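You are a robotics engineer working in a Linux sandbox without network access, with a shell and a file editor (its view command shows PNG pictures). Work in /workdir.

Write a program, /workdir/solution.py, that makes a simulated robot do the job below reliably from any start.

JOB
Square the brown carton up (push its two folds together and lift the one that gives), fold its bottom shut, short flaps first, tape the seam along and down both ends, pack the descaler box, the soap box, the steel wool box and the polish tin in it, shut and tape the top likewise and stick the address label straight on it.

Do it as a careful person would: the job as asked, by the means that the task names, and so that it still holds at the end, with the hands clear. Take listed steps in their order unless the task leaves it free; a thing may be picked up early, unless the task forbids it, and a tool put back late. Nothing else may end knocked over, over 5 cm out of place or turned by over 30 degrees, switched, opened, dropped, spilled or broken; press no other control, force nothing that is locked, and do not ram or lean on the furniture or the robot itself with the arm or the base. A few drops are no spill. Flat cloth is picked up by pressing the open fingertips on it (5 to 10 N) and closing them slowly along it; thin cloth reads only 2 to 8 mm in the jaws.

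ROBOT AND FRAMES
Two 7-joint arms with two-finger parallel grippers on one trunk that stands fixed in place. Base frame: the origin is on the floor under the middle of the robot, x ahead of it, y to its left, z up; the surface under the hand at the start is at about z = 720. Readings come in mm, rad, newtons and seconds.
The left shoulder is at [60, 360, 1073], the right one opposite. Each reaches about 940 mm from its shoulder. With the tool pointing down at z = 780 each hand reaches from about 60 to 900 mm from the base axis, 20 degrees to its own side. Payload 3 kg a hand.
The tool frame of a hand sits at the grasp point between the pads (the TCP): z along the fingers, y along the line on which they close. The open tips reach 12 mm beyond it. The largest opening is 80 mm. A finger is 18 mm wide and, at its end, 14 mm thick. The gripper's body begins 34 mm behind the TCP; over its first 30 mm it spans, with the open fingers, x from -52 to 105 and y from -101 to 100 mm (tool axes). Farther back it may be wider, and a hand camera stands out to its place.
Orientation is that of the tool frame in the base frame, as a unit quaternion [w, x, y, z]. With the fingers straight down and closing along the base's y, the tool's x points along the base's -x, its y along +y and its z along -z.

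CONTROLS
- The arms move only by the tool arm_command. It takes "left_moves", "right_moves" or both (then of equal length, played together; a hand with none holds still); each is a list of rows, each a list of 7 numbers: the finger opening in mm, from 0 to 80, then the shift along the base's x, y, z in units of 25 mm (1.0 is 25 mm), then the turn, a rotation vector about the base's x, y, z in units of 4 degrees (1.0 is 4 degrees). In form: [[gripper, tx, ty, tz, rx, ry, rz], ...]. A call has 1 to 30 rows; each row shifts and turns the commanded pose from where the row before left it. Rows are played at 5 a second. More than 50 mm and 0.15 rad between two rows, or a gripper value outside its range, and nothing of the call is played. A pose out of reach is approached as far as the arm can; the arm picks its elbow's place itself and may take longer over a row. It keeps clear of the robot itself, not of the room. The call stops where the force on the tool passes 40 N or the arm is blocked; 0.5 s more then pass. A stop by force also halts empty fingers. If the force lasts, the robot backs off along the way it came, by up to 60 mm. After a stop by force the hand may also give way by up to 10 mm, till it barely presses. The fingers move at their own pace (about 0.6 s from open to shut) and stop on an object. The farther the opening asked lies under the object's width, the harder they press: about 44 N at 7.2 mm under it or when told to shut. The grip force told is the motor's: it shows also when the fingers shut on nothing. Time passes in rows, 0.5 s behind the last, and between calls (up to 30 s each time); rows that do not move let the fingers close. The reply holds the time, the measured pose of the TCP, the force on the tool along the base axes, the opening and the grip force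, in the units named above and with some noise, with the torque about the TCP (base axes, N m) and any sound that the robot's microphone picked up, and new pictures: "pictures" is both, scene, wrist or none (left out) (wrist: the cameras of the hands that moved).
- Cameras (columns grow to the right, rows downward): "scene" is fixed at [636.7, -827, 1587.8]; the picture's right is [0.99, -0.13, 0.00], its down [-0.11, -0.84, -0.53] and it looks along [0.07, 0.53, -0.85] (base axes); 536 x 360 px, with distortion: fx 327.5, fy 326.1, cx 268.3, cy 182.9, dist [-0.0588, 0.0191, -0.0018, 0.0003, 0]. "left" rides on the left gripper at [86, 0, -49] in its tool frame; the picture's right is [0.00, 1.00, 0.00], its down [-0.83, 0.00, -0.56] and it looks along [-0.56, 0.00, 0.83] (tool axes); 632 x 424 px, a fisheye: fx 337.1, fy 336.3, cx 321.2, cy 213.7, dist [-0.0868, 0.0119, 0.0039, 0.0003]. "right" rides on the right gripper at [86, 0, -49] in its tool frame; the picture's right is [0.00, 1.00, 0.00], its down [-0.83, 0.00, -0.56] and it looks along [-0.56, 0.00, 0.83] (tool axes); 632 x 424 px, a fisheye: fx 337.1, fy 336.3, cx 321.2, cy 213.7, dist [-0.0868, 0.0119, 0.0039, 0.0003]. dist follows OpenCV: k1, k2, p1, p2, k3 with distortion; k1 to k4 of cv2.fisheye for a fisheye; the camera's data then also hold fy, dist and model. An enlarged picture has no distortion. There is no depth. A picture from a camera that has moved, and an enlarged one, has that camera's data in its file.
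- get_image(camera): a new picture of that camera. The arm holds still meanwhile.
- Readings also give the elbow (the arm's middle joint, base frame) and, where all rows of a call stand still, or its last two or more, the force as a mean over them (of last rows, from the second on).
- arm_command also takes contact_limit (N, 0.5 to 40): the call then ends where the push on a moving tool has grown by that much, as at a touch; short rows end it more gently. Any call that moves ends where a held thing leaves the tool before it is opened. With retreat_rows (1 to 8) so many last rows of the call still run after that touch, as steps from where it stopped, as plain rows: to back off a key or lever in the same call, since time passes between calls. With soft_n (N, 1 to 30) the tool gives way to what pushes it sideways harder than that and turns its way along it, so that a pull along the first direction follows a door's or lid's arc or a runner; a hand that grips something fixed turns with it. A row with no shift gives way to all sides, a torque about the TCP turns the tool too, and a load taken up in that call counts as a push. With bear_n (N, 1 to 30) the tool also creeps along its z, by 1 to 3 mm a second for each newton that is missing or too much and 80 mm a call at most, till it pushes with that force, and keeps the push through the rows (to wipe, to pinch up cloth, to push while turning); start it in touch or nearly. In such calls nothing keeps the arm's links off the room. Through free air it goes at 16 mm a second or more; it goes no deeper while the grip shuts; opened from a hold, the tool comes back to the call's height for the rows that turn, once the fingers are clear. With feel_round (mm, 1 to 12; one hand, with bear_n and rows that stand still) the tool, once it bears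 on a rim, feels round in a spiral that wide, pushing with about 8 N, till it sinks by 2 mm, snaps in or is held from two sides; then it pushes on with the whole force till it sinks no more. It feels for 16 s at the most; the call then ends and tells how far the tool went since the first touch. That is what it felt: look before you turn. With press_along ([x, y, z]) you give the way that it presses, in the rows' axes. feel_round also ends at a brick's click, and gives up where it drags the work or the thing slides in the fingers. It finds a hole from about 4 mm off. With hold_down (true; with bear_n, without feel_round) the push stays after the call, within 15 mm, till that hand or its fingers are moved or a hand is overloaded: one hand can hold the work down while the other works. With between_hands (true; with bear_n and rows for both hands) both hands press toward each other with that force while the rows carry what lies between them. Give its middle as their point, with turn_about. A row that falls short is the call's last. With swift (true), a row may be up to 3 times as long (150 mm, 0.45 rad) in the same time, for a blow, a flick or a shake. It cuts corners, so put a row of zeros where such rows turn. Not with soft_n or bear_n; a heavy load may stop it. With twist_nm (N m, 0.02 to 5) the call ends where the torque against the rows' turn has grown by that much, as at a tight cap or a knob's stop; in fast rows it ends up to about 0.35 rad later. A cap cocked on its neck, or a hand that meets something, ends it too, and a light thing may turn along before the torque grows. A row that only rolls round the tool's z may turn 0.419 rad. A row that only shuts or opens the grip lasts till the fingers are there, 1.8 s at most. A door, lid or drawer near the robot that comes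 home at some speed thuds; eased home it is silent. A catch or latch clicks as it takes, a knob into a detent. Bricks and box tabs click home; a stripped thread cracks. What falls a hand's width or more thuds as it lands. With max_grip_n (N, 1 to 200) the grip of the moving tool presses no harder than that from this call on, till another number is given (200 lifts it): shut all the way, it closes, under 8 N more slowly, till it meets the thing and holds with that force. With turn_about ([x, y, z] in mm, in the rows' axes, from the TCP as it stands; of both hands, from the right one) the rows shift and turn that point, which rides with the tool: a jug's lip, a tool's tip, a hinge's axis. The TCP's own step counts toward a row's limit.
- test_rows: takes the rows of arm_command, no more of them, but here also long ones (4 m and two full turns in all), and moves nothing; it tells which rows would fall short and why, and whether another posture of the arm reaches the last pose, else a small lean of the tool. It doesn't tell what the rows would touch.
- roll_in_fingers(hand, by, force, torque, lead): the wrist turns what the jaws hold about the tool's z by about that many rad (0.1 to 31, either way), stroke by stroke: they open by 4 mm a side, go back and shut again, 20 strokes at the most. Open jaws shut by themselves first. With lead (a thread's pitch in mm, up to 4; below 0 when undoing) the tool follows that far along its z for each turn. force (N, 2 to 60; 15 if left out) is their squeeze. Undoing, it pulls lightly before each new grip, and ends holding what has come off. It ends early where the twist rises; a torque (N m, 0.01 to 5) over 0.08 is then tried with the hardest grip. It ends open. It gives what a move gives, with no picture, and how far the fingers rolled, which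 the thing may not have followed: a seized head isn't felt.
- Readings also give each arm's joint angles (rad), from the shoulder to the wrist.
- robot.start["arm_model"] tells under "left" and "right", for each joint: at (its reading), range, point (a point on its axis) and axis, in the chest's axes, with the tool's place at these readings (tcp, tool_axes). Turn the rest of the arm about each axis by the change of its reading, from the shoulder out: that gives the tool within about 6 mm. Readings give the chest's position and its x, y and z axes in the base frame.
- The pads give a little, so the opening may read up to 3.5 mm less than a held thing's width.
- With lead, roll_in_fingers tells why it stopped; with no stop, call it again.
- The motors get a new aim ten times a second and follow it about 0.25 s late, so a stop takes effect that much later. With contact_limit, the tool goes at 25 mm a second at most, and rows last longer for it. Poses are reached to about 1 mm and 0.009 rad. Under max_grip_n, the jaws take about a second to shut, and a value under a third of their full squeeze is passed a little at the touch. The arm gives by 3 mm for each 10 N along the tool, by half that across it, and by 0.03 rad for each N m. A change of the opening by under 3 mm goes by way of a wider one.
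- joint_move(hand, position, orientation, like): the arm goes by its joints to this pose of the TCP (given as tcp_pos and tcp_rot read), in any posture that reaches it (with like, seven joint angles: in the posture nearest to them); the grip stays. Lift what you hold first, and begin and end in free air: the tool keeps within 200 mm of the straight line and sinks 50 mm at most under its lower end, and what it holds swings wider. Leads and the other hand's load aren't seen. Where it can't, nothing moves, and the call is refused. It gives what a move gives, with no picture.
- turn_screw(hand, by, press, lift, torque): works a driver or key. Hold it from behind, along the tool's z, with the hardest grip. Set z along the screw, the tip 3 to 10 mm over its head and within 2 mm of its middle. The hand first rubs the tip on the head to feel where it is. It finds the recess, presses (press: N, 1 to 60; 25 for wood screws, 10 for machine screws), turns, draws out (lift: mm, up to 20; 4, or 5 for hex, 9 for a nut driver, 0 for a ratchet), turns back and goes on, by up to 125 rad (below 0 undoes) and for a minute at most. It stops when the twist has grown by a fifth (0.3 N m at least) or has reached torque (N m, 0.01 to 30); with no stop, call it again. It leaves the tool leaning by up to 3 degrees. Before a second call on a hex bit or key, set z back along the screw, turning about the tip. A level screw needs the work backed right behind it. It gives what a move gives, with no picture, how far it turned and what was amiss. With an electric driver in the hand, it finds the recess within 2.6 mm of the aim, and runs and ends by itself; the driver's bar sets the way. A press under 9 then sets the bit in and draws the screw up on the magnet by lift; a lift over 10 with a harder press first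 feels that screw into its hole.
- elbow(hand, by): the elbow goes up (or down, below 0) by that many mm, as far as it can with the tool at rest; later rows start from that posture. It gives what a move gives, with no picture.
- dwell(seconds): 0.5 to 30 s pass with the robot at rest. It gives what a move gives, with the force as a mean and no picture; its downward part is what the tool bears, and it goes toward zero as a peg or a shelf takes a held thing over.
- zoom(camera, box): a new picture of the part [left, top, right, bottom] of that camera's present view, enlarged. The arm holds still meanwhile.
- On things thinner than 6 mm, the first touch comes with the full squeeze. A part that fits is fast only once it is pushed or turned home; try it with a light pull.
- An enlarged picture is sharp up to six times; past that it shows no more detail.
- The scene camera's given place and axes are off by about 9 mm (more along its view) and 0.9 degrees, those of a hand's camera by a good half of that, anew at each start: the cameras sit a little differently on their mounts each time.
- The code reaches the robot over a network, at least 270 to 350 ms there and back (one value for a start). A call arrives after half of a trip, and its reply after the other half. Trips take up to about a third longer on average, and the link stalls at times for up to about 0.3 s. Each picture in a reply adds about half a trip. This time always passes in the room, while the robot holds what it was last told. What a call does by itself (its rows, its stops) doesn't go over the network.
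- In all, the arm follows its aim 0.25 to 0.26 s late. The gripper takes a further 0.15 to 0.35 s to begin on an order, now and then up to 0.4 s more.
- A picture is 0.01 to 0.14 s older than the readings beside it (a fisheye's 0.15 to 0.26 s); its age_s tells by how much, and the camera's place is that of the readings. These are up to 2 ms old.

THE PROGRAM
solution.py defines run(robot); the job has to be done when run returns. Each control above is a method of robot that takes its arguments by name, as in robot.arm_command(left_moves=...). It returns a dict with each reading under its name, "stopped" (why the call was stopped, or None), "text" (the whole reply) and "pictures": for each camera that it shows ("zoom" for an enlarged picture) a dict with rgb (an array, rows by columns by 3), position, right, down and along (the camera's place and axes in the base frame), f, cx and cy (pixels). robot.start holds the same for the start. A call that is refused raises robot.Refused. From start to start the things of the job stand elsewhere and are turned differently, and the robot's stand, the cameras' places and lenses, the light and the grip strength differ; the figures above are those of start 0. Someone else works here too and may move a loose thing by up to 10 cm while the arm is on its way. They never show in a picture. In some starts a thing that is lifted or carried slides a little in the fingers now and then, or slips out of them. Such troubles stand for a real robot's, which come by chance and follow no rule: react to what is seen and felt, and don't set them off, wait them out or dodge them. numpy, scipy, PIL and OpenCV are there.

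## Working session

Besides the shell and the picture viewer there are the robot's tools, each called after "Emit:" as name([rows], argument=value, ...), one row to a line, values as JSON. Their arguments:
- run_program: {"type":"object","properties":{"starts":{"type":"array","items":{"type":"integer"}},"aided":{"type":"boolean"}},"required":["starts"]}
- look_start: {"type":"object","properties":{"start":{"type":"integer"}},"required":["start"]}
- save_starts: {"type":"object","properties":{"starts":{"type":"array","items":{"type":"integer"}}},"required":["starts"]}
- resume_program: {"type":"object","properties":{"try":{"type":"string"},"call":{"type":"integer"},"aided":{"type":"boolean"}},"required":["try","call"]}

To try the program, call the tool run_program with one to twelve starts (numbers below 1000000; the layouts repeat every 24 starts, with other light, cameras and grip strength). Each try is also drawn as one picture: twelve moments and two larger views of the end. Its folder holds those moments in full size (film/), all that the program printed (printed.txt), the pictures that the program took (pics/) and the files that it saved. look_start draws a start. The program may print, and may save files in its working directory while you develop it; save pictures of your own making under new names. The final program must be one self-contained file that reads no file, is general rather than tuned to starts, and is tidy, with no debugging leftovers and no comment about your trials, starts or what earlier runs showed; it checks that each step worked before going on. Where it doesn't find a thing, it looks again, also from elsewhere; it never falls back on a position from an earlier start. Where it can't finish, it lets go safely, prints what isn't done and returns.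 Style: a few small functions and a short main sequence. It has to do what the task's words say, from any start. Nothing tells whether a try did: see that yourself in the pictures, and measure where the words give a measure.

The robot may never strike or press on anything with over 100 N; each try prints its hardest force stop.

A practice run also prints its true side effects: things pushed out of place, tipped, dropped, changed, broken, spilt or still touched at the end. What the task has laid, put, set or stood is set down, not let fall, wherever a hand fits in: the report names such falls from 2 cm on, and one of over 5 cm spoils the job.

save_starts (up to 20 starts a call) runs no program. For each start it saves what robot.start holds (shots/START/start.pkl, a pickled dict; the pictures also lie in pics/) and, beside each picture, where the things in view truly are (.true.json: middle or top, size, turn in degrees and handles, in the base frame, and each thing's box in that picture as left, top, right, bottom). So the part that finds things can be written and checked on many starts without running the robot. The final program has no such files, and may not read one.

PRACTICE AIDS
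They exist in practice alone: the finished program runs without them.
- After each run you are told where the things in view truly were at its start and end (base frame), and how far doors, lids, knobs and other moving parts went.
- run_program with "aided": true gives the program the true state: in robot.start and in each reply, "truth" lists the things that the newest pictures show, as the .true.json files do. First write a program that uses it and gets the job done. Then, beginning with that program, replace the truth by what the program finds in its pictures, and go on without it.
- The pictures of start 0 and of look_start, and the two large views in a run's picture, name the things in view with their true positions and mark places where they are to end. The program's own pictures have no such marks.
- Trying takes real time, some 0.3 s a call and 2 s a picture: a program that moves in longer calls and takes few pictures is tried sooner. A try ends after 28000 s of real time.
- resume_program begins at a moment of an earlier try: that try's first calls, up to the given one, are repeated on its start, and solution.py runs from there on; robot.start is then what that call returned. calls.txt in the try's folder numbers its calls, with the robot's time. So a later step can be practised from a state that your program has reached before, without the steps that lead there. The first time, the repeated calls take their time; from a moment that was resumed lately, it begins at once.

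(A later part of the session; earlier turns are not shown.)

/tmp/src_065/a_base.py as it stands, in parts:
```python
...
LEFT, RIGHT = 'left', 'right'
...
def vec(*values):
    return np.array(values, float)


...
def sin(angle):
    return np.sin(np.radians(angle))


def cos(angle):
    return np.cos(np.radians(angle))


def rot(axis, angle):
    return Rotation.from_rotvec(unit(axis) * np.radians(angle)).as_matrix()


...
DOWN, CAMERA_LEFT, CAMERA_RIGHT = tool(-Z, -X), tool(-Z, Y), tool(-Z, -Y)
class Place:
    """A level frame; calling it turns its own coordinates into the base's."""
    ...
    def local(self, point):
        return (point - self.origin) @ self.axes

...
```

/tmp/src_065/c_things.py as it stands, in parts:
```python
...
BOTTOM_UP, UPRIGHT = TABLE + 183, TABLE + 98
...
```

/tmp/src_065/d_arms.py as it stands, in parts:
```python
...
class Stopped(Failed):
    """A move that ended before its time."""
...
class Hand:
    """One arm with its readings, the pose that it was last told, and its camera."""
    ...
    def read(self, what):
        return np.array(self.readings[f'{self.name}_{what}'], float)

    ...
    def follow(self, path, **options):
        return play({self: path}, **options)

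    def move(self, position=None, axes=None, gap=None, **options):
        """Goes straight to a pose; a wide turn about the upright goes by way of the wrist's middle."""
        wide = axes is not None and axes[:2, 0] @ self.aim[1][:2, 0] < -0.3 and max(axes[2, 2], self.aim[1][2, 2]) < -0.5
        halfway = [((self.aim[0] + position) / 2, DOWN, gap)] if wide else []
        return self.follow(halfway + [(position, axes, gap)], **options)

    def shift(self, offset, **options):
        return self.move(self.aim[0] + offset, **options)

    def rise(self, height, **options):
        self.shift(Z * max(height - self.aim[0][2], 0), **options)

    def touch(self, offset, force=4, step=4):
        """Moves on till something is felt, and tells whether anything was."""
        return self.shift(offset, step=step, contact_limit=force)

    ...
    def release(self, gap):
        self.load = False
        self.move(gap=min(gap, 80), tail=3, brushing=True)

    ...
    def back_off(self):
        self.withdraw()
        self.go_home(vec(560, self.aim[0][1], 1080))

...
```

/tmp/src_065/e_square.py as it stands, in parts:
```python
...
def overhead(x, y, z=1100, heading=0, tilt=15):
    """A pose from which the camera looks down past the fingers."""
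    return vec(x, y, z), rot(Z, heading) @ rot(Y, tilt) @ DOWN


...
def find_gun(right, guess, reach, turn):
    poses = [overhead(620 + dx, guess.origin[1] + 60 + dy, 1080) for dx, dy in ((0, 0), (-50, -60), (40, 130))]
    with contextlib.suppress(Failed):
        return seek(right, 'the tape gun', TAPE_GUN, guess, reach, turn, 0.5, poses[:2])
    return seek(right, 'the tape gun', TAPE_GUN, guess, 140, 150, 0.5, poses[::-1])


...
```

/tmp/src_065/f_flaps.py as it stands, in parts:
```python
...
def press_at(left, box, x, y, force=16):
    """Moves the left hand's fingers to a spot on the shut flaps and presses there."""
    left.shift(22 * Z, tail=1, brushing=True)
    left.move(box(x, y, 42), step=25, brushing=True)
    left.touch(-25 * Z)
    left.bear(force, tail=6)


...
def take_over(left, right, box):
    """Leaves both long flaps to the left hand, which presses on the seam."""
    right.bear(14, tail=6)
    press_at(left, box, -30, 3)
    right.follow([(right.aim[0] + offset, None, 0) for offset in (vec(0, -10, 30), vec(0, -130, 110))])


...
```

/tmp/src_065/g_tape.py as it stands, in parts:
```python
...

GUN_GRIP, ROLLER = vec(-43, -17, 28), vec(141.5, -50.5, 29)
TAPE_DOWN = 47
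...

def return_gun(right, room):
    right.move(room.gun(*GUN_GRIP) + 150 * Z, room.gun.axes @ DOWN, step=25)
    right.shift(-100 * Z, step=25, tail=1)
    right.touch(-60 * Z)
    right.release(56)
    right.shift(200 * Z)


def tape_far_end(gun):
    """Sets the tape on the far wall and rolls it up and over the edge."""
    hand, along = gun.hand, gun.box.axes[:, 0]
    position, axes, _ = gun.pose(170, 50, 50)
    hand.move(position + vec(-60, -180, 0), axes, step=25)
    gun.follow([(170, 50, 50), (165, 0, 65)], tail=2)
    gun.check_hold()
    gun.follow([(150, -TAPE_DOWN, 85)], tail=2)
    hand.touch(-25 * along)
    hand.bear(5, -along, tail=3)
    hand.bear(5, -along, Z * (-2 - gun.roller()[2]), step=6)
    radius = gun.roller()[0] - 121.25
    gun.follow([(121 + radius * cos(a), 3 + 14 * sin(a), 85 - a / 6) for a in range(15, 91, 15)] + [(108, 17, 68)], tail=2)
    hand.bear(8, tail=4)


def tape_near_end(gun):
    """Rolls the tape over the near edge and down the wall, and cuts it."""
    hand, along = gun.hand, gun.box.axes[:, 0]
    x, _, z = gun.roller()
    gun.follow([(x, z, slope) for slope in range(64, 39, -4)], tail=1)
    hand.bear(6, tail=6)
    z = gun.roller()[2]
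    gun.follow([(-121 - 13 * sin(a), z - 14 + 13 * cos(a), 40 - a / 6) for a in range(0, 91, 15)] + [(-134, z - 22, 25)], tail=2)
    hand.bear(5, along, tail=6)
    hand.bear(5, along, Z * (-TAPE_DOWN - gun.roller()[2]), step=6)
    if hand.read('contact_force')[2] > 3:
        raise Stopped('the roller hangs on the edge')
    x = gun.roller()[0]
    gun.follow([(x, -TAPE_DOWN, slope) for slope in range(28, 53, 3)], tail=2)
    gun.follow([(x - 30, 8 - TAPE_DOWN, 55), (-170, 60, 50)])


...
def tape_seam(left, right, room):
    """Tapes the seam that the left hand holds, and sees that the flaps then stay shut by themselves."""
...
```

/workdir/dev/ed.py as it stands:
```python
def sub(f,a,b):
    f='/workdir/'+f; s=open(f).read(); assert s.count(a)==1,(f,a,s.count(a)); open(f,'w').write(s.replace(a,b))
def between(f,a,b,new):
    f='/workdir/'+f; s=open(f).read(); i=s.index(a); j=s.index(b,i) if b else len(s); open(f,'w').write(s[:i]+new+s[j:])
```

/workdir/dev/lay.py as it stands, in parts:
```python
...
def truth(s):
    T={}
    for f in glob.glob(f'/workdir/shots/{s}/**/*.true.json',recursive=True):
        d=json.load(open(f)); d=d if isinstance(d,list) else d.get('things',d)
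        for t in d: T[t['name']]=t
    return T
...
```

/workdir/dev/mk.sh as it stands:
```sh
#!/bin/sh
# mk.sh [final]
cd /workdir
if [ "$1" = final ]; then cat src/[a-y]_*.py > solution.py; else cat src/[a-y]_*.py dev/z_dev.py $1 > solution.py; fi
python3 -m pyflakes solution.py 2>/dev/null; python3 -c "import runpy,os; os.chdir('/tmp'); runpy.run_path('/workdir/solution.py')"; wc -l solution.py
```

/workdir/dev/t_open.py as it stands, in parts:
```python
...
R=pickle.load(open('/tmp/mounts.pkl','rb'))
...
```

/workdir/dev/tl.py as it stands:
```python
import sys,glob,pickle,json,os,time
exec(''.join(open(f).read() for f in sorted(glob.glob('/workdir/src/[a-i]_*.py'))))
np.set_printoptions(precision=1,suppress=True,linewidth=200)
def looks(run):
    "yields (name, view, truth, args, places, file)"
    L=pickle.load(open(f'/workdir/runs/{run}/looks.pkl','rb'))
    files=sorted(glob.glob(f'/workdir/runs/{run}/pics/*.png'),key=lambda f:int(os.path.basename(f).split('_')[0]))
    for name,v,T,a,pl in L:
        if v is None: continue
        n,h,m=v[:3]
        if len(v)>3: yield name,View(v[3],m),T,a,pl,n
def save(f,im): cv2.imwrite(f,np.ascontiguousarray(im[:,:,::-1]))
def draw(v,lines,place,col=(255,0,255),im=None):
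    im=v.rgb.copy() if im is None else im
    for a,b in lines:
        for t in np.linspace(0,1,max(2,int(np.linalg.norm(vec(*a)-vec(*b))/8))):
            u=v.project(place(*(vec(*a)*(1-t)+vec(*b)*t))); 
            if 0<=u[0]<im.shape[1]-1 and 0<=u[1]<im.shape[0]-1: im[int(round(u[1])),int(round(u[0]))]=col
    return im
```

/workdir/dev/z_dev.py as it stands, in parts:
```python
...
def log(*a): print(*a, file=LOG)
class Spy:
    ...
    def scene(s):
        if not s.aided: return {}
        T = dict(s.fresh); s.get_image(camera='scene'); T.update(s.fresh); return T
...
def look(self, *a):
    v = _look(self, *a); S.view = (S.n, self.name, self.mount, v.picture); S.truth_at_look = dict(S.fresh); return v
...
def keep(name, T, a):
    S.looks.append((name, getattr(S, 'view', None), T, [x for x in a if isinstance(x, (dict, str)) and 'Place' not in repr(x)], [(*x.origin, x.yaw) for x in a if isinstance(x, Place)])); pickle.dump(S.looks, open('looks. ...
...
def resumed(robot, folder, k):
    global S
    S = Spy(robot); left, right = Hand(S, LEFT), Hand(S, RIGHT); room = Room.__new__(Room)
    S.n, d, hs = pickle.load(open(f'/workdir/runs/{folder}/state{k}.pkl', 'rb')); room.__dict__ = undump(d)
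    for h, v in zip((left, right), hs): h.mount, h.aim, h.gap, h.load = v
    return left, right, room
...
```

View /tmp/a.png

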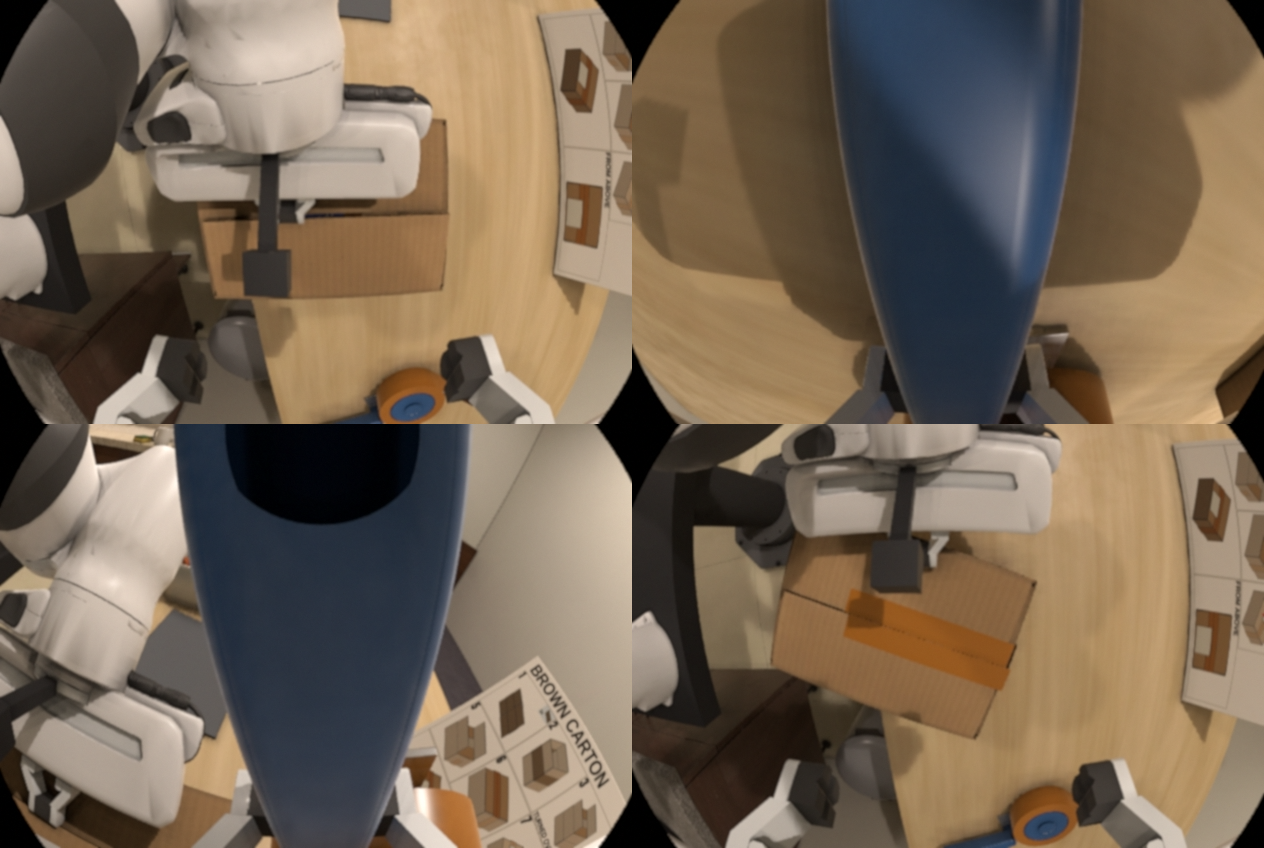

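```bash
cd /workdir && cat > dev/x_gun.py <<'EOF'
def run(robot):
    global S
    S = Spy(robot); left, right = Hand(S, LEFT), Hand(S, RIGHT)
    box = Place(635, -310, 0, BOTTOM_UP)
    def gun_true():
        right.look(); T = S.scene(); t = T.get('blue tape gun') or S.truth.get('blue tape gun'); return t
    def rel(tag, pre):
        right.move(tail=8); M = right.read('moment'); F = right.read('contact_force'); v = right.look(); keep('held', {}, [])
        t = S.fresh.get('blue tape gun'); p, R = right.pose()
        log('   >>', tag, 'ff', right.read('finger_force'), 'g', right.read('opening'), t and (rot(Y, -pre) @ DOWN @ R.T @ (vec(*t['centre']) - p)), 'M', np.round(R.T @ M, 3).tolist(), 'F', R.T @ F)
    right.look(*overhead(620, -630, 1080)); t = gun_true(); home = Place(*t['centre'][:2], t['yaw'])
    for z, pre in ((28, 0), (23, 0), (28, 14), (22, 11), (28, 0), (28, 14)):
        try:
            right.look(*overhead(620, -630, 1080)); t = gun_true(); place = Place(*t['centre'][:2], t['yaw'])
            grip = vec(-43, -17, z); A = rot(Y, -pre) @ DOWN
            log('== variant', z, pre)
            right.move(place(*grip) + 50 * Z, place.axes @ A, 56, tail=1)
            log('   touch', right.touch(-50 * Z, 6), right.grip(19, 25)); rel('taken', pre)
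            right.shift(15 * Z, step=5)
            right.follow([(right.aim[0] + vec(-5, 5, 30), None, 0), (vec(620, -610, 940), None, 0)], step=18); rel('lifted', pre)
            def pose(x, zz, slope):
                axes = box.axes @ rot(Y, slope) @ rot(X, 90)
                return box(x, 0, zz) + axes @ (grip - ROLLER), axes @ A, 0
            p, a, _ = pose(170, 50, 50)
            right.move(p + vec(-60, -180, 0), a, step=25)
            right.follow([pose(170, 50, 50), pose(165, 0, 65)], tail=2); rel('work', pre)
            if pre:
                for at in ((150, -47, 85), (108, 17, 82), (-109, 17, 82), (-109, 17, 40), (-134, -5, 25), (-134, -47, 25), (-134, -47, 52), (-170, 60, 50)):
                    right.follow([pose(*at)], tail=1)
            p, a, _ = pose(-100, 80, 50); right.move(p - 150 * Y, a, step=30, tail=1)
            right.move(home(*grip) + 150 * Z, home.axes @ A, step=25); right.shift(-100 * Z, step=25, tail=1); right.touch(-60 * Z); right.release(56); right.shift(200 * Z)
        except Stopped as e:
            log('   stopped', e); right.back_off()
EOF
sh dev/mk.sh dev/x_gun.py
```

```text
1621 solution.py
```

Emit:
run_program(starts=[30,31], aided=true)

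```text
start 30: the program ran to its end; ended at 338 s after 167 calls; force stops 0; side effects: none; picture: runs/067_start30/film.png
truly, at the start (base frame, mm): brown carton middle [747.0, -272.0, 722.0], turned -97.0 degrees; descaler box middle [701.0, -45.0, 751.0], turned -98.0 degrees; brown carton inside top [702.0, -267.0, 808.0], turned -97.0 degrees; soap box middle [717.0, 64.0, 742.0], turned -98.0 degrees; steel wool box middle [610.0, -31.0, 747.0], turned -98.0 degrees; polish tin middle [626.0, 78.0, 741.0], turned 172.0 degrees; address label middle [852.0, 66.0, 795.0], turned -94.0 degrees; orange t-shirt middle [678.0, 315.0, 751.0]; grey board middle [664.0, 16.0, 723.0], turned 172.0 degrees; brown carton front bottom flap middle [654.0, -261.0, 722.0], turned to 0.0 degrees (shut 90.0, open 0.0); brown carton back bottom flap middle [634.0, -430.0, 732.0], turned to 0.0 degrees (shut 90.0, open 0.0); brown carton left bottom flap middle [662.0, -227.0, 729.0], turned to 0.0 degrees (shut 90.0, open 0.0); brown carton back wall middle [727.0, -441.0, 732.0], turned to 178.0 degrees (shut 90.0, open 0.0); wash basket middle [800.0, 305.0, 762.0], turned -90.0 degrees; brown carton left wall middle [751.0, -238.0, 729.0], turned to 2.0 degrees (shut 90.0, open 0.0); label feeder middle [878.0, 64.0, 757.0], turned -94.0 degrees
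truly, at the end (base frame, mm): brown carton middle [747.0, -272.0, 722.0], turned -97.0 degrees; descaler box middle [701.0, -45.0, 751.0], turned -98.0 degrees; brown carton inside top [702.0, -267.0, 808.0], turned -97.0 degrees; soap box middle [717.0, 64.0, 742.0], turned -98.0 degrees; steel wool box middle [610.0, -31.0, 747.0], turned -98.0 degrees; polish tin middle [626.0, 78.0, 741.0], turned 172.0 degrees; address label middle [852.0, 66.0, 795.0], turned -94.0 degrees; orange t-shirt middle [678.0, 315.0, 751.0]; grey board middle [664.0, 16.0, 723.0], turned 172.0 degrees; wash basket middle [800.0, 305.0, 762.0], turned -90.0 degrees; blue tape gun middle [725.0, -790.0, 749.0], turned 26.0 degrees; label feeder middle [878.0, 64.0, 757.0], turned -94.0 degrees; brown carton right bottom flap middle [633.0, -466.0, 725.0], turned to -0.0 degrees (shut 90.0, open 0.0)
truly, parts that move: brown carton front bottom flap turns from 90 (shut) to 0 (open) degrees: 0 at the start, 0 to 0 on the way, 0 at the end; brown carton back bottom flap turns from 90 (shut) to 0 (open) degrees: 0 at the start, 0 to 0 on the way, 0 at the end; brown carton left bottom flap turns from 90 (shut) to 0 (open) degrees: 0 at the start, 0 to 0 on the way, 0 at the end; brown carton back wall turns from 90 (shut) to 0 (open) degrees: 178 at the start, 178 to 178 on the way, 178 at the end; brown carton left wall turns from 90 (shut) to 0 (open) degrees: 2 at the start, 2 to 2 on the way, 2 at the end; brown carton back top flap turns from 90 (shut) to 0 (open) degrees: 0 at the start, 0 to 0 on the way, 0 at the end; brown carton right wall turns from 90 (shut) to 0 (open) degrees: 2 at the start, 2 to 2 on the way, 2 at the end; brown carton right bottom flap turns from 90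 (shut) to 0 (open) degrees: -0 at the start, -0 to -0 on the way, -0 at the end

start 31: the program ran to its end; ended at 344 s after 166 calls; force stops 0; side effects: none; picture: runs/067_start31/film.png
truly, at the start (base frame, mm): brown carton middle [705.0, -239.0, 722.0], turned -106.0 degrees; descaler box middle [736.0, 135.0, 751.0], turned -3.0 degrees; brown carton inside top [662.0, -227.0, 808.0], turned -106.0 degrees; soap box middle [627.0, 141.0, 742.0], turned -3.0 degrees; steel wool box middle [731.0, 43.0, 747.0], turned -3.0 degrees; polish tin middle [621.0, 50.0, 741.0], turned -93.0 degrees; address label middle [863.0, 94.0, 795.0], turned -87.0 degrees; brown carton back bottom flap middle [569.0, -377.0, 732.0], turned to 0.0 degrees (shut 90.0, open 0.0); brown carton back wall middle [659.0, -403.0, 732.0], turned to 178.0 degrees (shut 90.0, open 0.0); brown carton right bottom flap middle [563.0, -412.0, 725.0], turned to -0.0 degrees (shut 90.0, open 0.0); brown carton front bottom flap middle [614.0, -214.0, 722.0], turned to 0.0 degrees (shut 90.0, open 0.0); brown carton left bottom flap middle [628.0, -181.0, 729.0], turned to 0.0 degrees (shut 90.0, open 0.0); brown carton right wall middle [649.0, -437.0, 725.0], turned to 2.0 degrees (shut 90.0, open 0.0); brown carton left wall middle [714.0, -205.0, 729.0], turned to 2.0 degrees (shut 90.0, open 0.0); grey board middle [679.0, 93.0, 723.0], turned -93.0 degrees; brown carton back top flap middle [749.0, -428.0, 732.0], turned to 0.0 degrees (shut 90.0, open 0.0)
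truly, at the end (base frame, mm): brown carton middle [705.0, -239.0, 722.0], turned -106.0 degrees; descaler box middle [736.0, 135.0, 751.0], turned -3.0 degrees; brown carton inside top [662.0, -227.0, 808.0], turned -106.0 degrees; soap box middle [627.0, 141.0, 742.0], turned -3.0 degrees; steel wool box middle [731.0, 43.0, 747.0], turned -3.0 degrees; polish tin middle [621.0, 50.0, 741.0], turned -93.0 degrees; address label middle [863.0, 94.0, 795.0], turned -87.0 degrees; blue tape gun middle [726.0, -642.0, 749.0], turned 16.0 degrees; brown carton right top flap middle [736.0, -461.0, 725.0], turned to -0.0 degrees (shut 90.0, open 0.0); brown carton right wall middle [649.0, -437.0, 725.0], turned to 2.0 degrees (shut 90.0, open 0.0); brown carton back top flap middle [749.0, -428.0, 732.0], turned to 0.0 degrees (shut 90.0, open 0.0); brown carton back wall middle [659.0, -403.0, 732.0], turned to 178.0 degrees (shut 90.0, open 0.0); grey board middle [679.0, 93.0, 723.0], turned -93.0 degrees; brown carton right bottom flap middle [563.0, -412.0, 725.0], turned to -0.0 degrees (shut 90.0, open 0.0); brown carton back bottom flap middle [569.0, -377.0, 732.0], turned to 0.0 degrees (shut 90.0, open 0.0); orange t-shirt middle [678.0, 365.0, 751.0]
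truly, parts that move: brown carton back bottom flap turns from 90 (shut) to 0 (open) degrees: 0 at the start, 0 to 0 on the way, 0 at the end; brown carton back wall turns from 90 (shut) to 0 (open) degrees: 178 at the start, 178 to 178 on the way, 178 at the end; brown carton right bottom flap turns from 90 (shut) to 0 (open) degrees: -0 at the start, -0 to -0 on the way, -0 at the end; brown carton front bottom flap turns from 90 (shut) to 0 (open) degrees: 0 at the start, 0 to 0 on the way, 0 at the end; brown carton left bottom flap turns from 90 (shut) to 0 (open) degrees: 0 at the start, 0 to 0 on the way, 0 at the end; brown carton right wall turns from 90 (shut) to 0 (open) degrees: 2 at the start, 2 to 2 on the way, 2 at the end; brown carton left wall turns from 90 (shut) to 0 (open) degrees: 2 at the start, 2 to 2 on the way, 2 at the end; brown carton back top flap turns from 90 (shut) to 0 (open) degrees: 0 at the start, 0 to 0 on the way, 0 at the end
```

```bash
cd /workdir; for r in 067_start30 067_start31; do echo "## $r"; grep -E ">>|==|STOP|stopped|reach|thud|touch True|Trace" runs/$r/log.txt | sed -e 's/  */ /g' | cut -c1-170; done
```

```text
## 067_start30
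== variant 28 0
 >> taken ff 30.9 g 22.0 [42.9 17.5 0.2] M [0.036, 0.203, 0.01] F [-0. 0.3 -0.2]
 >> lifted ff 30.7 g 22.0 [42.2 17.2 -0.1] M [0.064, 0.276, 0.011] F [-0.3 0.1 4.1]
 >> work ff 31.4 g 22.0 [42.5 17.1 -0.1] M [0.002, 0.066, 0.18] F [-4. -1.6 0.4]
== variant 23 0
 >> taken ff 30.3 g 21.9 [45.5 17.3 3.8] M [-0.106, 0.249, -0.07] F [ 0.4 1.4 -1.7]
 >> lifted ff 30.3 g 21.9 [45.7 16.7 3.4] M [0.083, 0.25, 0.011] F [-0. 0.4 3.6]
 >> work ff 30.8 g 21.9 [46.2 16.9 3.3] M [-0.009, -0.005, 0.19] F [-3.2 -0.9 -0.5]
== variant 28 14
 >> taken ff 31.1 g 22.2 [44.6 17.5 2.3] M [-0.157, 0.28, -0.055] F [ 1.1 -0.3 -2.3]
 >> lifted ff 30.8 g 22.2 [44.8 17.1 2.7] M [0.092, 0.289, -0.044] F [1.2 0.2 3.8]
 >> work ff 30.9 g 22.2 [44.6 17.8 2. ] M [0.034, 0.014, 0.208] F [-3.3 -1.8 1.1]
== variant 22 11
 >> taken ff 31.1 g 21.8 [43.5 17.7 4.7] M [-0.04, -0.007, 0.058] F [-0.3 -1. 0.1]
 >> lifted ff 31.5 g 21.8 [43.4 16.7 4.2] M [0.064, 0.276, 0.007] F [0.7 0.4 2.8]
 >> work ff 30.9 g 21.8 [43.3 17.1 2.1] M [0.059, 0.041, 0.223] F [-3.8 -1.2 0. ]
== variant 28 0
 >> taken ff 30.5 g 21.7 [43.7 17.2 0.6] M [-0.036, -0.171, 0.01] F [0.5 0.2 0.2]
 >> lifted ff 30.7 g 21.7 [43.5 17.3 0.7] M [0.038, 0.257, -0.01] F [ 0.1 -0.6 4.7]
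 >> work ff 31.1 g 21.7 [44.3 17.8 -0.1] M [0.023, -0.001, 0.2] F [-3.3 -1. -1.1]
== variant 28 14
 >> taken ff 30.7 g 21.9 [44.8 17.6 -0.7] M [0.151, 0.056, -0.058] F [ 0.2 0.8 -0.3]
 >> lifted ff 31.1 g 21.9 [44.8 16.9 -0.7] M [0.072, 0.27, -0.027] F [0.6 0.6 4.1]
 >> work ff 31.0 g 21.9 [44.7 16.9 -1.5] M [0.057, -0.005, 0.171] F [-3.5 -1.9 1. ]
163 331s r[682,-714,798] F[0,0,-1] M[-0.0,0.0,-0.0] g0.0 q[-0.6,0.8,0.1,1.6,0.2,0.6,-1.1] STOP row 5 (right hand): the held thing left the tool; the commanded pose is now
 stopped stopped in row 5 (right hand): the held thing left the tool; the commanded pose is now the measured one
## 067_start31
== variant 28 0
 >> taken ff 21.2 g 21.8 [43. 17. 1.5] M [0.066, 0.206, 0.01] F [-0.2 0.3 -0.1]
 >> lifted ff 20.3 g 21.8 [ 41.5 17.4 -12.2] M [0.093, 0.296, -0.019] F [-0.3 -0.1 4.1]
 >> work ff 20.7 g 21.8 [ 42.4 17.5 -11.9] M [0.051, -0.065, 0.22] F [-4.2 -1.7 -0.1]
== variant 23 0
 >> taken ff 21.2 g 22.0 [41.9 17.8 5.2] M [0.018, -0.203, -0.08] F [1.1 0.5 1. ]
 >> lifted ff 21.2 g 22.0 [41.7 17.8 -7.1] M [0.097, 0.278, 0.011] F [-0.7 -0.5 4.1]
 >> work ff 21.0 g 22.0 [42.3 17.6 -6.6] M [0.022, -0.046, 0.2] F [-3.9 -0.7 -0.1]
== variant 28 14
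 >> taken ff 21.4 g 21.7 [42.9 17.2 2.9] M [0.163, -0.27, -0.101] F [0.5 0.4 0.5]
 >> lifted ff 20.8 g 21.7 [42.9 17.2 0. ] M [0.07, 0.301, -0.007] F [1.2 0.1 3.5]
 >> work ff 20.9 g 21.7 [43.6 16.6 -0.1] M [0.049, -0.009, 0.173] F [-2.7 -1.5 0.3]
== variant 22 11
 >> taken ff 21.3 g 22.0 [42.6 17.6 5.4] M [-0.038, 0.081, 0.038] F [-0.3 0. 0.2]
 >> lifted ff 21.2 g 22.0 [43.1 17.8 1.9] M [0.094, 0.258, -0.058] F [ 0.7 -0. 4.1]
 >> work ff 20.5 g 22.0 [43.1 17.3 1.7] M [0.022, 0.006, 0.179] F [-4. -1.8 -0. ]
== variant 28 0
 >> taken ff 21.1 g 22.1 [43. 17.6 1.1] M [0.034, 0.135, 0.011] F [-0.2 0.9 -0.9]
 >> lifted ff 20.6 g 22.1 [ 40.9 17. -12.8] M [0.09, 0.265, -0.009] F [ 0. -0.2 4.9]
 >> work ff 20.7 g 22.1 [ 41.6 16.7 -13.2] M [0.038, -0.081, 0.2] F [-4.3 -1.1 -0.8]
== variant 28 14
 >> taken ff 20.7 g 21.9 [44.3 17.1 1.8] M [0.011, 0.062, -0.095] F [-0.2 1.1 0.2]
 >> lifted ff 21.0 g 21.9 [44.7 17.6 -1.3] M [0.077, 0.294, -0.027] F [1.5 0.3 4.6]
 >> work ff 21.5 g 21.9 [45.3 17.7 -0.6] M [0.065, -0.027, 0.211] F [-2.9 -1.6 1.2]
```

```bash
cd /workdir && python3 - <<'EOF'
exec(open('/workdir/dev/tl.py').read())
L=[v.rgb for name,v,T,a,pl,n in looks('067_start31') if name=='held']
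rows=[np.hstack([cv2.resize(im,None,fx=.7,fy=.7,interpolation=cv2.INTER_AREA) for im in L[3*k:3*k+3]]) for k in (0,2,3)]
save('/tmp/a.png',np.vstack(rows))
EOF
```

```text
(no output)
```

View /tmp/a.png

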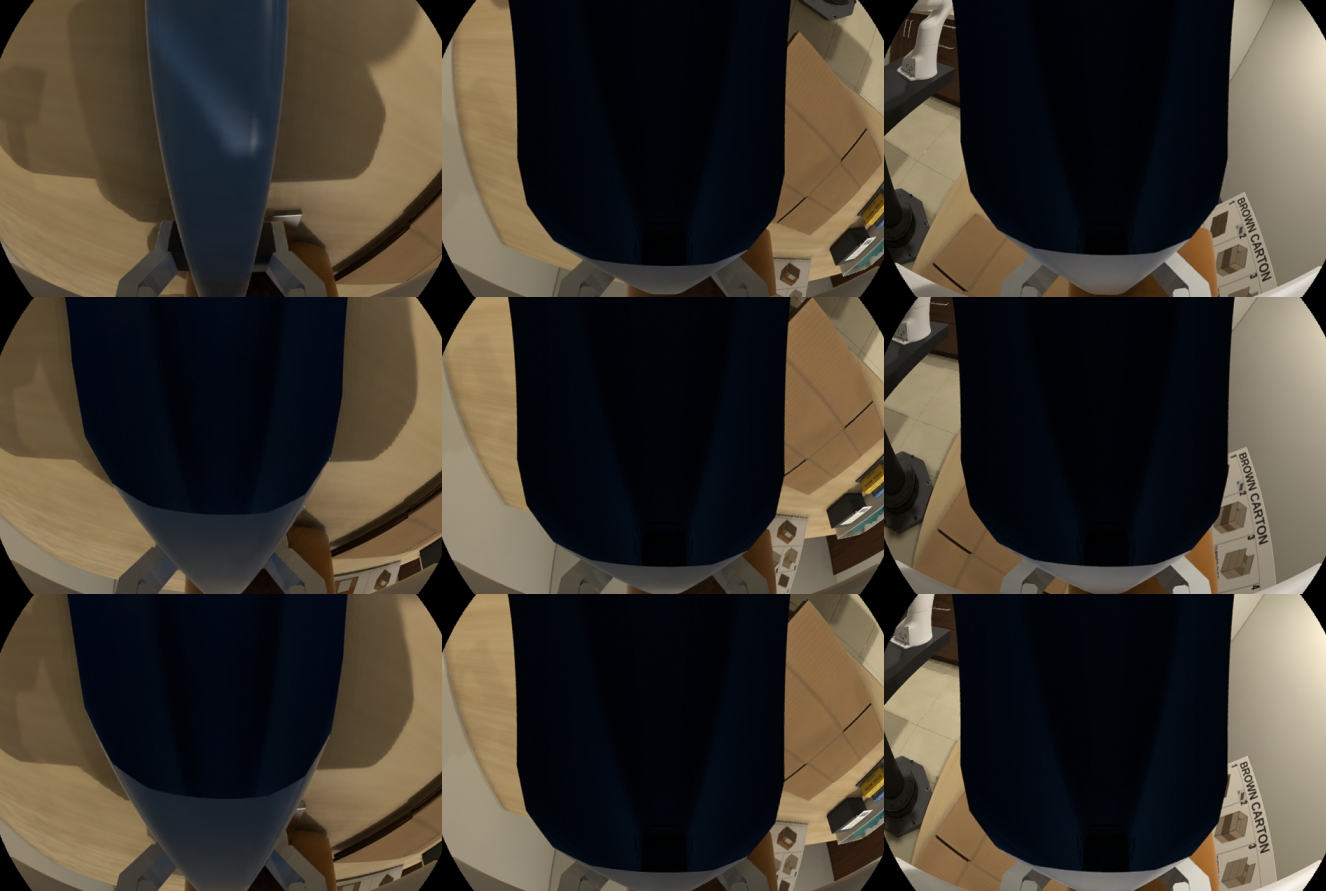

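```bash
cd /workdir && python3 - <<'EOF'
exec(open('dev/ed.py').read())
between('src/g_tape.py',"GUN_GRIP, ROLLER","def return_gun(",'''GUN_GRIP, ROLLER = vec(-45, -17, 13), vec(141.5, -50.5, 29)
TAPE_DOWN = 47


class Gun:
    """The tape gun in a hand, at work on a carton."""

    def __init__(self, hand, box):
        self.hand, self.box = hand, box
        self.as_taken = self.handle_depths()

    def handle_depths(self):
        return self.hand.look().rgb[0, 0]

    def check_hold(self):
        self.handle_depths()

    def pose(self, x, z, slope):
        """The hand's pose with the roller at a point in the plane of the seam and the handle at a slope."""
        axes = self.box.axes @ rot(Y, slope) @ rot(X, 90)
        return self.box(x, 0, z) + axes @ (GUN_GRIP - ROLLER), axes @ DOWN, 0

    def follow(self, path, **options):
        self.hand.follow([self.pose(*at) for at in path], **options)

    def roller(self):
        position, axes = self.hand.pose()
        return self.box.local(position - axes @ DOWN.T @ (GUN_GRIP - ROLLER))


def take_gun(right, room):
    """Takes the gun by the front of its handle, so deep that the palm keeps its heavy head from drooping."""
    place = find_gun(right, room.gun, 20, 10)
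    right.move(place(*GUN_GRIP) + 65 * Z, place.axes @ DOWN, 56, tail=1)
    if not right.touch(-58 * Z, 6):
        right.touch(-11 * Z, 3, 1.5)
    if right.aim[0][2] > place(*GUN_GRIP)[2] + 5 or not right.grip(19, 25):
        raise Stopped('the tape gun was not caught')
    gun = Gun(right, room.carton)
    right.shift(15 * Z, step=5)
    right.follow([(right.aim[0] + vec(-5, 5, 30), None, 0), (vec(620, room.carton.origin[1] - 300, 940), None, 0)], step=18)
    return gun


''')
sub('src/g_tape.py',"""    gun.follow([(121 + radius * cos(a), 3 + 14 * sin(a), 85 - a / 6) for a in range(15, 91, 15)] + [(108, 17, 68)], tail=2)
""","""    gun.follow([(121 + radius * cos(a), 3 + 17 * sin(a), 85) for a in range(15, 91, 15)] + [(108, 18, 82)], tail=2)
""")
sub('src/g_tape.py',"for slope in range(64, 39, -4)]","for slope in range(76, 39, -6)]")
sub('src/f_flaps.py',"press_at(left, box, -30, 3)","press_at(left, box, -30, -2)")
EOF
cat > dev/x_tape.py <<'EOF'
def run(robot):
    left, right, room = resumed(robot, '066_start31', 2)
    try: tape_seam(left, right, room)
    except Exception: log(traceback.format_exc())
    b = room.carton; right.rise(1100)
    for at, h in (((-215, 0, 130), -90), ((0, 0, 250), -90), ((180, -20, 110), -130)): right.look(*overhead(*b(*at), h, 0)); keep('inspect', {}, [])
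EOF
sh dev/mk.sh dev/x_tape.py
```

```text
1587 solution.py
```

Emit:
resume_program(try="066_start31", call=125, aided=true)

```text
start 31: the program ran to its end; ended at 612 s after 128 calls; force stops 0; side effects: parcel back bottom is still touched; parcel front bottom is still touched; picture: runs/068_start31/film.png
truly, at the start (base frame, mm): brown carton middle [705.0, -239.0, 722.0], turned -106.0 degrees; descaler box middle [736.0, 135.0, 751.0], turned -3.0 degrees; brown carton inside top [662.0, -227.0, 808.0], turned -106.0 degrees; soap box middle [627.0, 141.0, 742.0], turned -3.0 degrees; steel wool box middle [731.0, 43.0, 747.0], turned -3.0 degrees; polish tin middle [621.0, 50.0, 741.0], turned -93.0 degrees; address label middle [863.0, 94.0, 795.0], turned -87.0 degrees; brown carton back bottom flap middle [569.0, -377.0, 732.0], turned to 0.0 degrees (shut 90.0, open 0.0); brown carton back wall middle [659.0, -403.0, 732.0], turned to 178.0 degrees (shut 90.0, open 0.0); brown carton right bottom flap middle [563.0, -412.0, 725.0], turned to -0.0 degrees (shut 90.0, open 0.0); brown carton front bottom flap middle [614.0, -214.0, 722.0], turned to 0.0 degrees (shut 90.0, open 0.0); brown carton left bottom flap middle [628.0, -181.0, 729.0], turned to 0.0 degrees (shut 90.0, open 0.0); brown carton right wall middle [649.0, -437.0, 725.0], turned to 2.0 degrees (shut 90.0, open 0.0); brown carton left wall middle [714.0, -205.0, 729.0], turned to 2.0 degrees (shut 90.0, open 0.0); grey board middle [679.0, 93.0, 723.0], turned -93.0 degrees; brown carton back top flap middle [749.0, -428.0, 732.0], turned to 0.0 degrees (shut 90.0, open 0.0)
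truly, at the end (base frame, mm): brown carton middle [635.0, -389.0, 856.0], turned 3.0 degrees; descaler box middle [736.0, 135.0, 751.0], turned -3.0 degrees; brown carton inside top [630.0, -302.0, 901.0], turned 3.0 degrees; soap box middle [627.0, 141.0, 742.0], turned -3.0 degrees; steel wool box middle [731.0, 43.0, 747.0], turned -3.0 degrees; polish tin middle [621.0, 50.0, 741.0], turned -93.0 degrees; address label middle [863.0, 94.0, 795.0], turned -87.0 degrees; brown carton front bottom flap middle [633.0, -346.0, 907.0], turned to 90.5 degrees (shut 90.0, open 0.0); brown carton left bottom flap middle [554.0, -307.0, 899.0], turned to 94.9 degrees (shut 90.0, open 0.0); brown carton back bottom flap middle [632.0, -258.0, 911.0], turned to 85.1 degrees (shut 90.0, open 0.0); brown carton right bottom flap middle [711.0, -297.0, 901.0], turned to 93.0 degrees (shut 90.0, open 0.0); brown carton left wall middle [511.0, -308.0, 856.0], turned to 88.5 degrees (shut 90.0, open 0.0); brown carton back wall middle [630.0, -215.0, 856.0], turned to 91.5 degrees (shut 90.0, open 0.0); brown carton right wall middle [754.0, -296.0, 856.0], turned to 88.5 degrees (shut 90.0, open 0.0); brown carton left top flap middle [511.0, -308.0, 766.0], turned to 0.0 degrees (shut 90.0, open 0.0); brown carton front top flap middle [635.0, -391.0, 763.0], turned to -2.0 degrees (shut 90.0, open 0.0)
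truly, parts that move: brown carton back bottom flap turns from 90 (shut) to 0 (open) degrees: 0 at the start, -2.9 to 90.4 on the way, 85.1 at the end; brown carton back wall turns from 90 (shut) to 0 (open) degrees: 178 at the start, 47.1 to 178 on the way, 91.5 at the end; brown carton right bottom flap turns from 90 (shut) to 0 (open) degrees: -0 at the start, -0 to 155.3 on the way, 93 at the end; brown carton front bottom flap turns from 90 (shut) to 0 (open) degrees: 0 at the start, 0 to 90.5 on the way, 90.5 at the end; brown carton left bottom flap turns from 90 (shut) to 0 (open) degrees: 0 at the start, 0 to 154.3 on the way, 94.9 at the end; brown carton right wall turns from 90 (shut) to 0 (open) degrees: 2 at the start, 2 to 132.9 on the way, 88.5 at the end; brown carton left wall turns from 90 (shut) to 0 (open) degrees: 2 at the start, 2 to 132.9 on the way, 88.5 at the end; brown carton back top flap turns from 90 (shut) to 0 (open) degrees: 0 at the start, 0 to 4.7 on the way, 3.4 at the end
```

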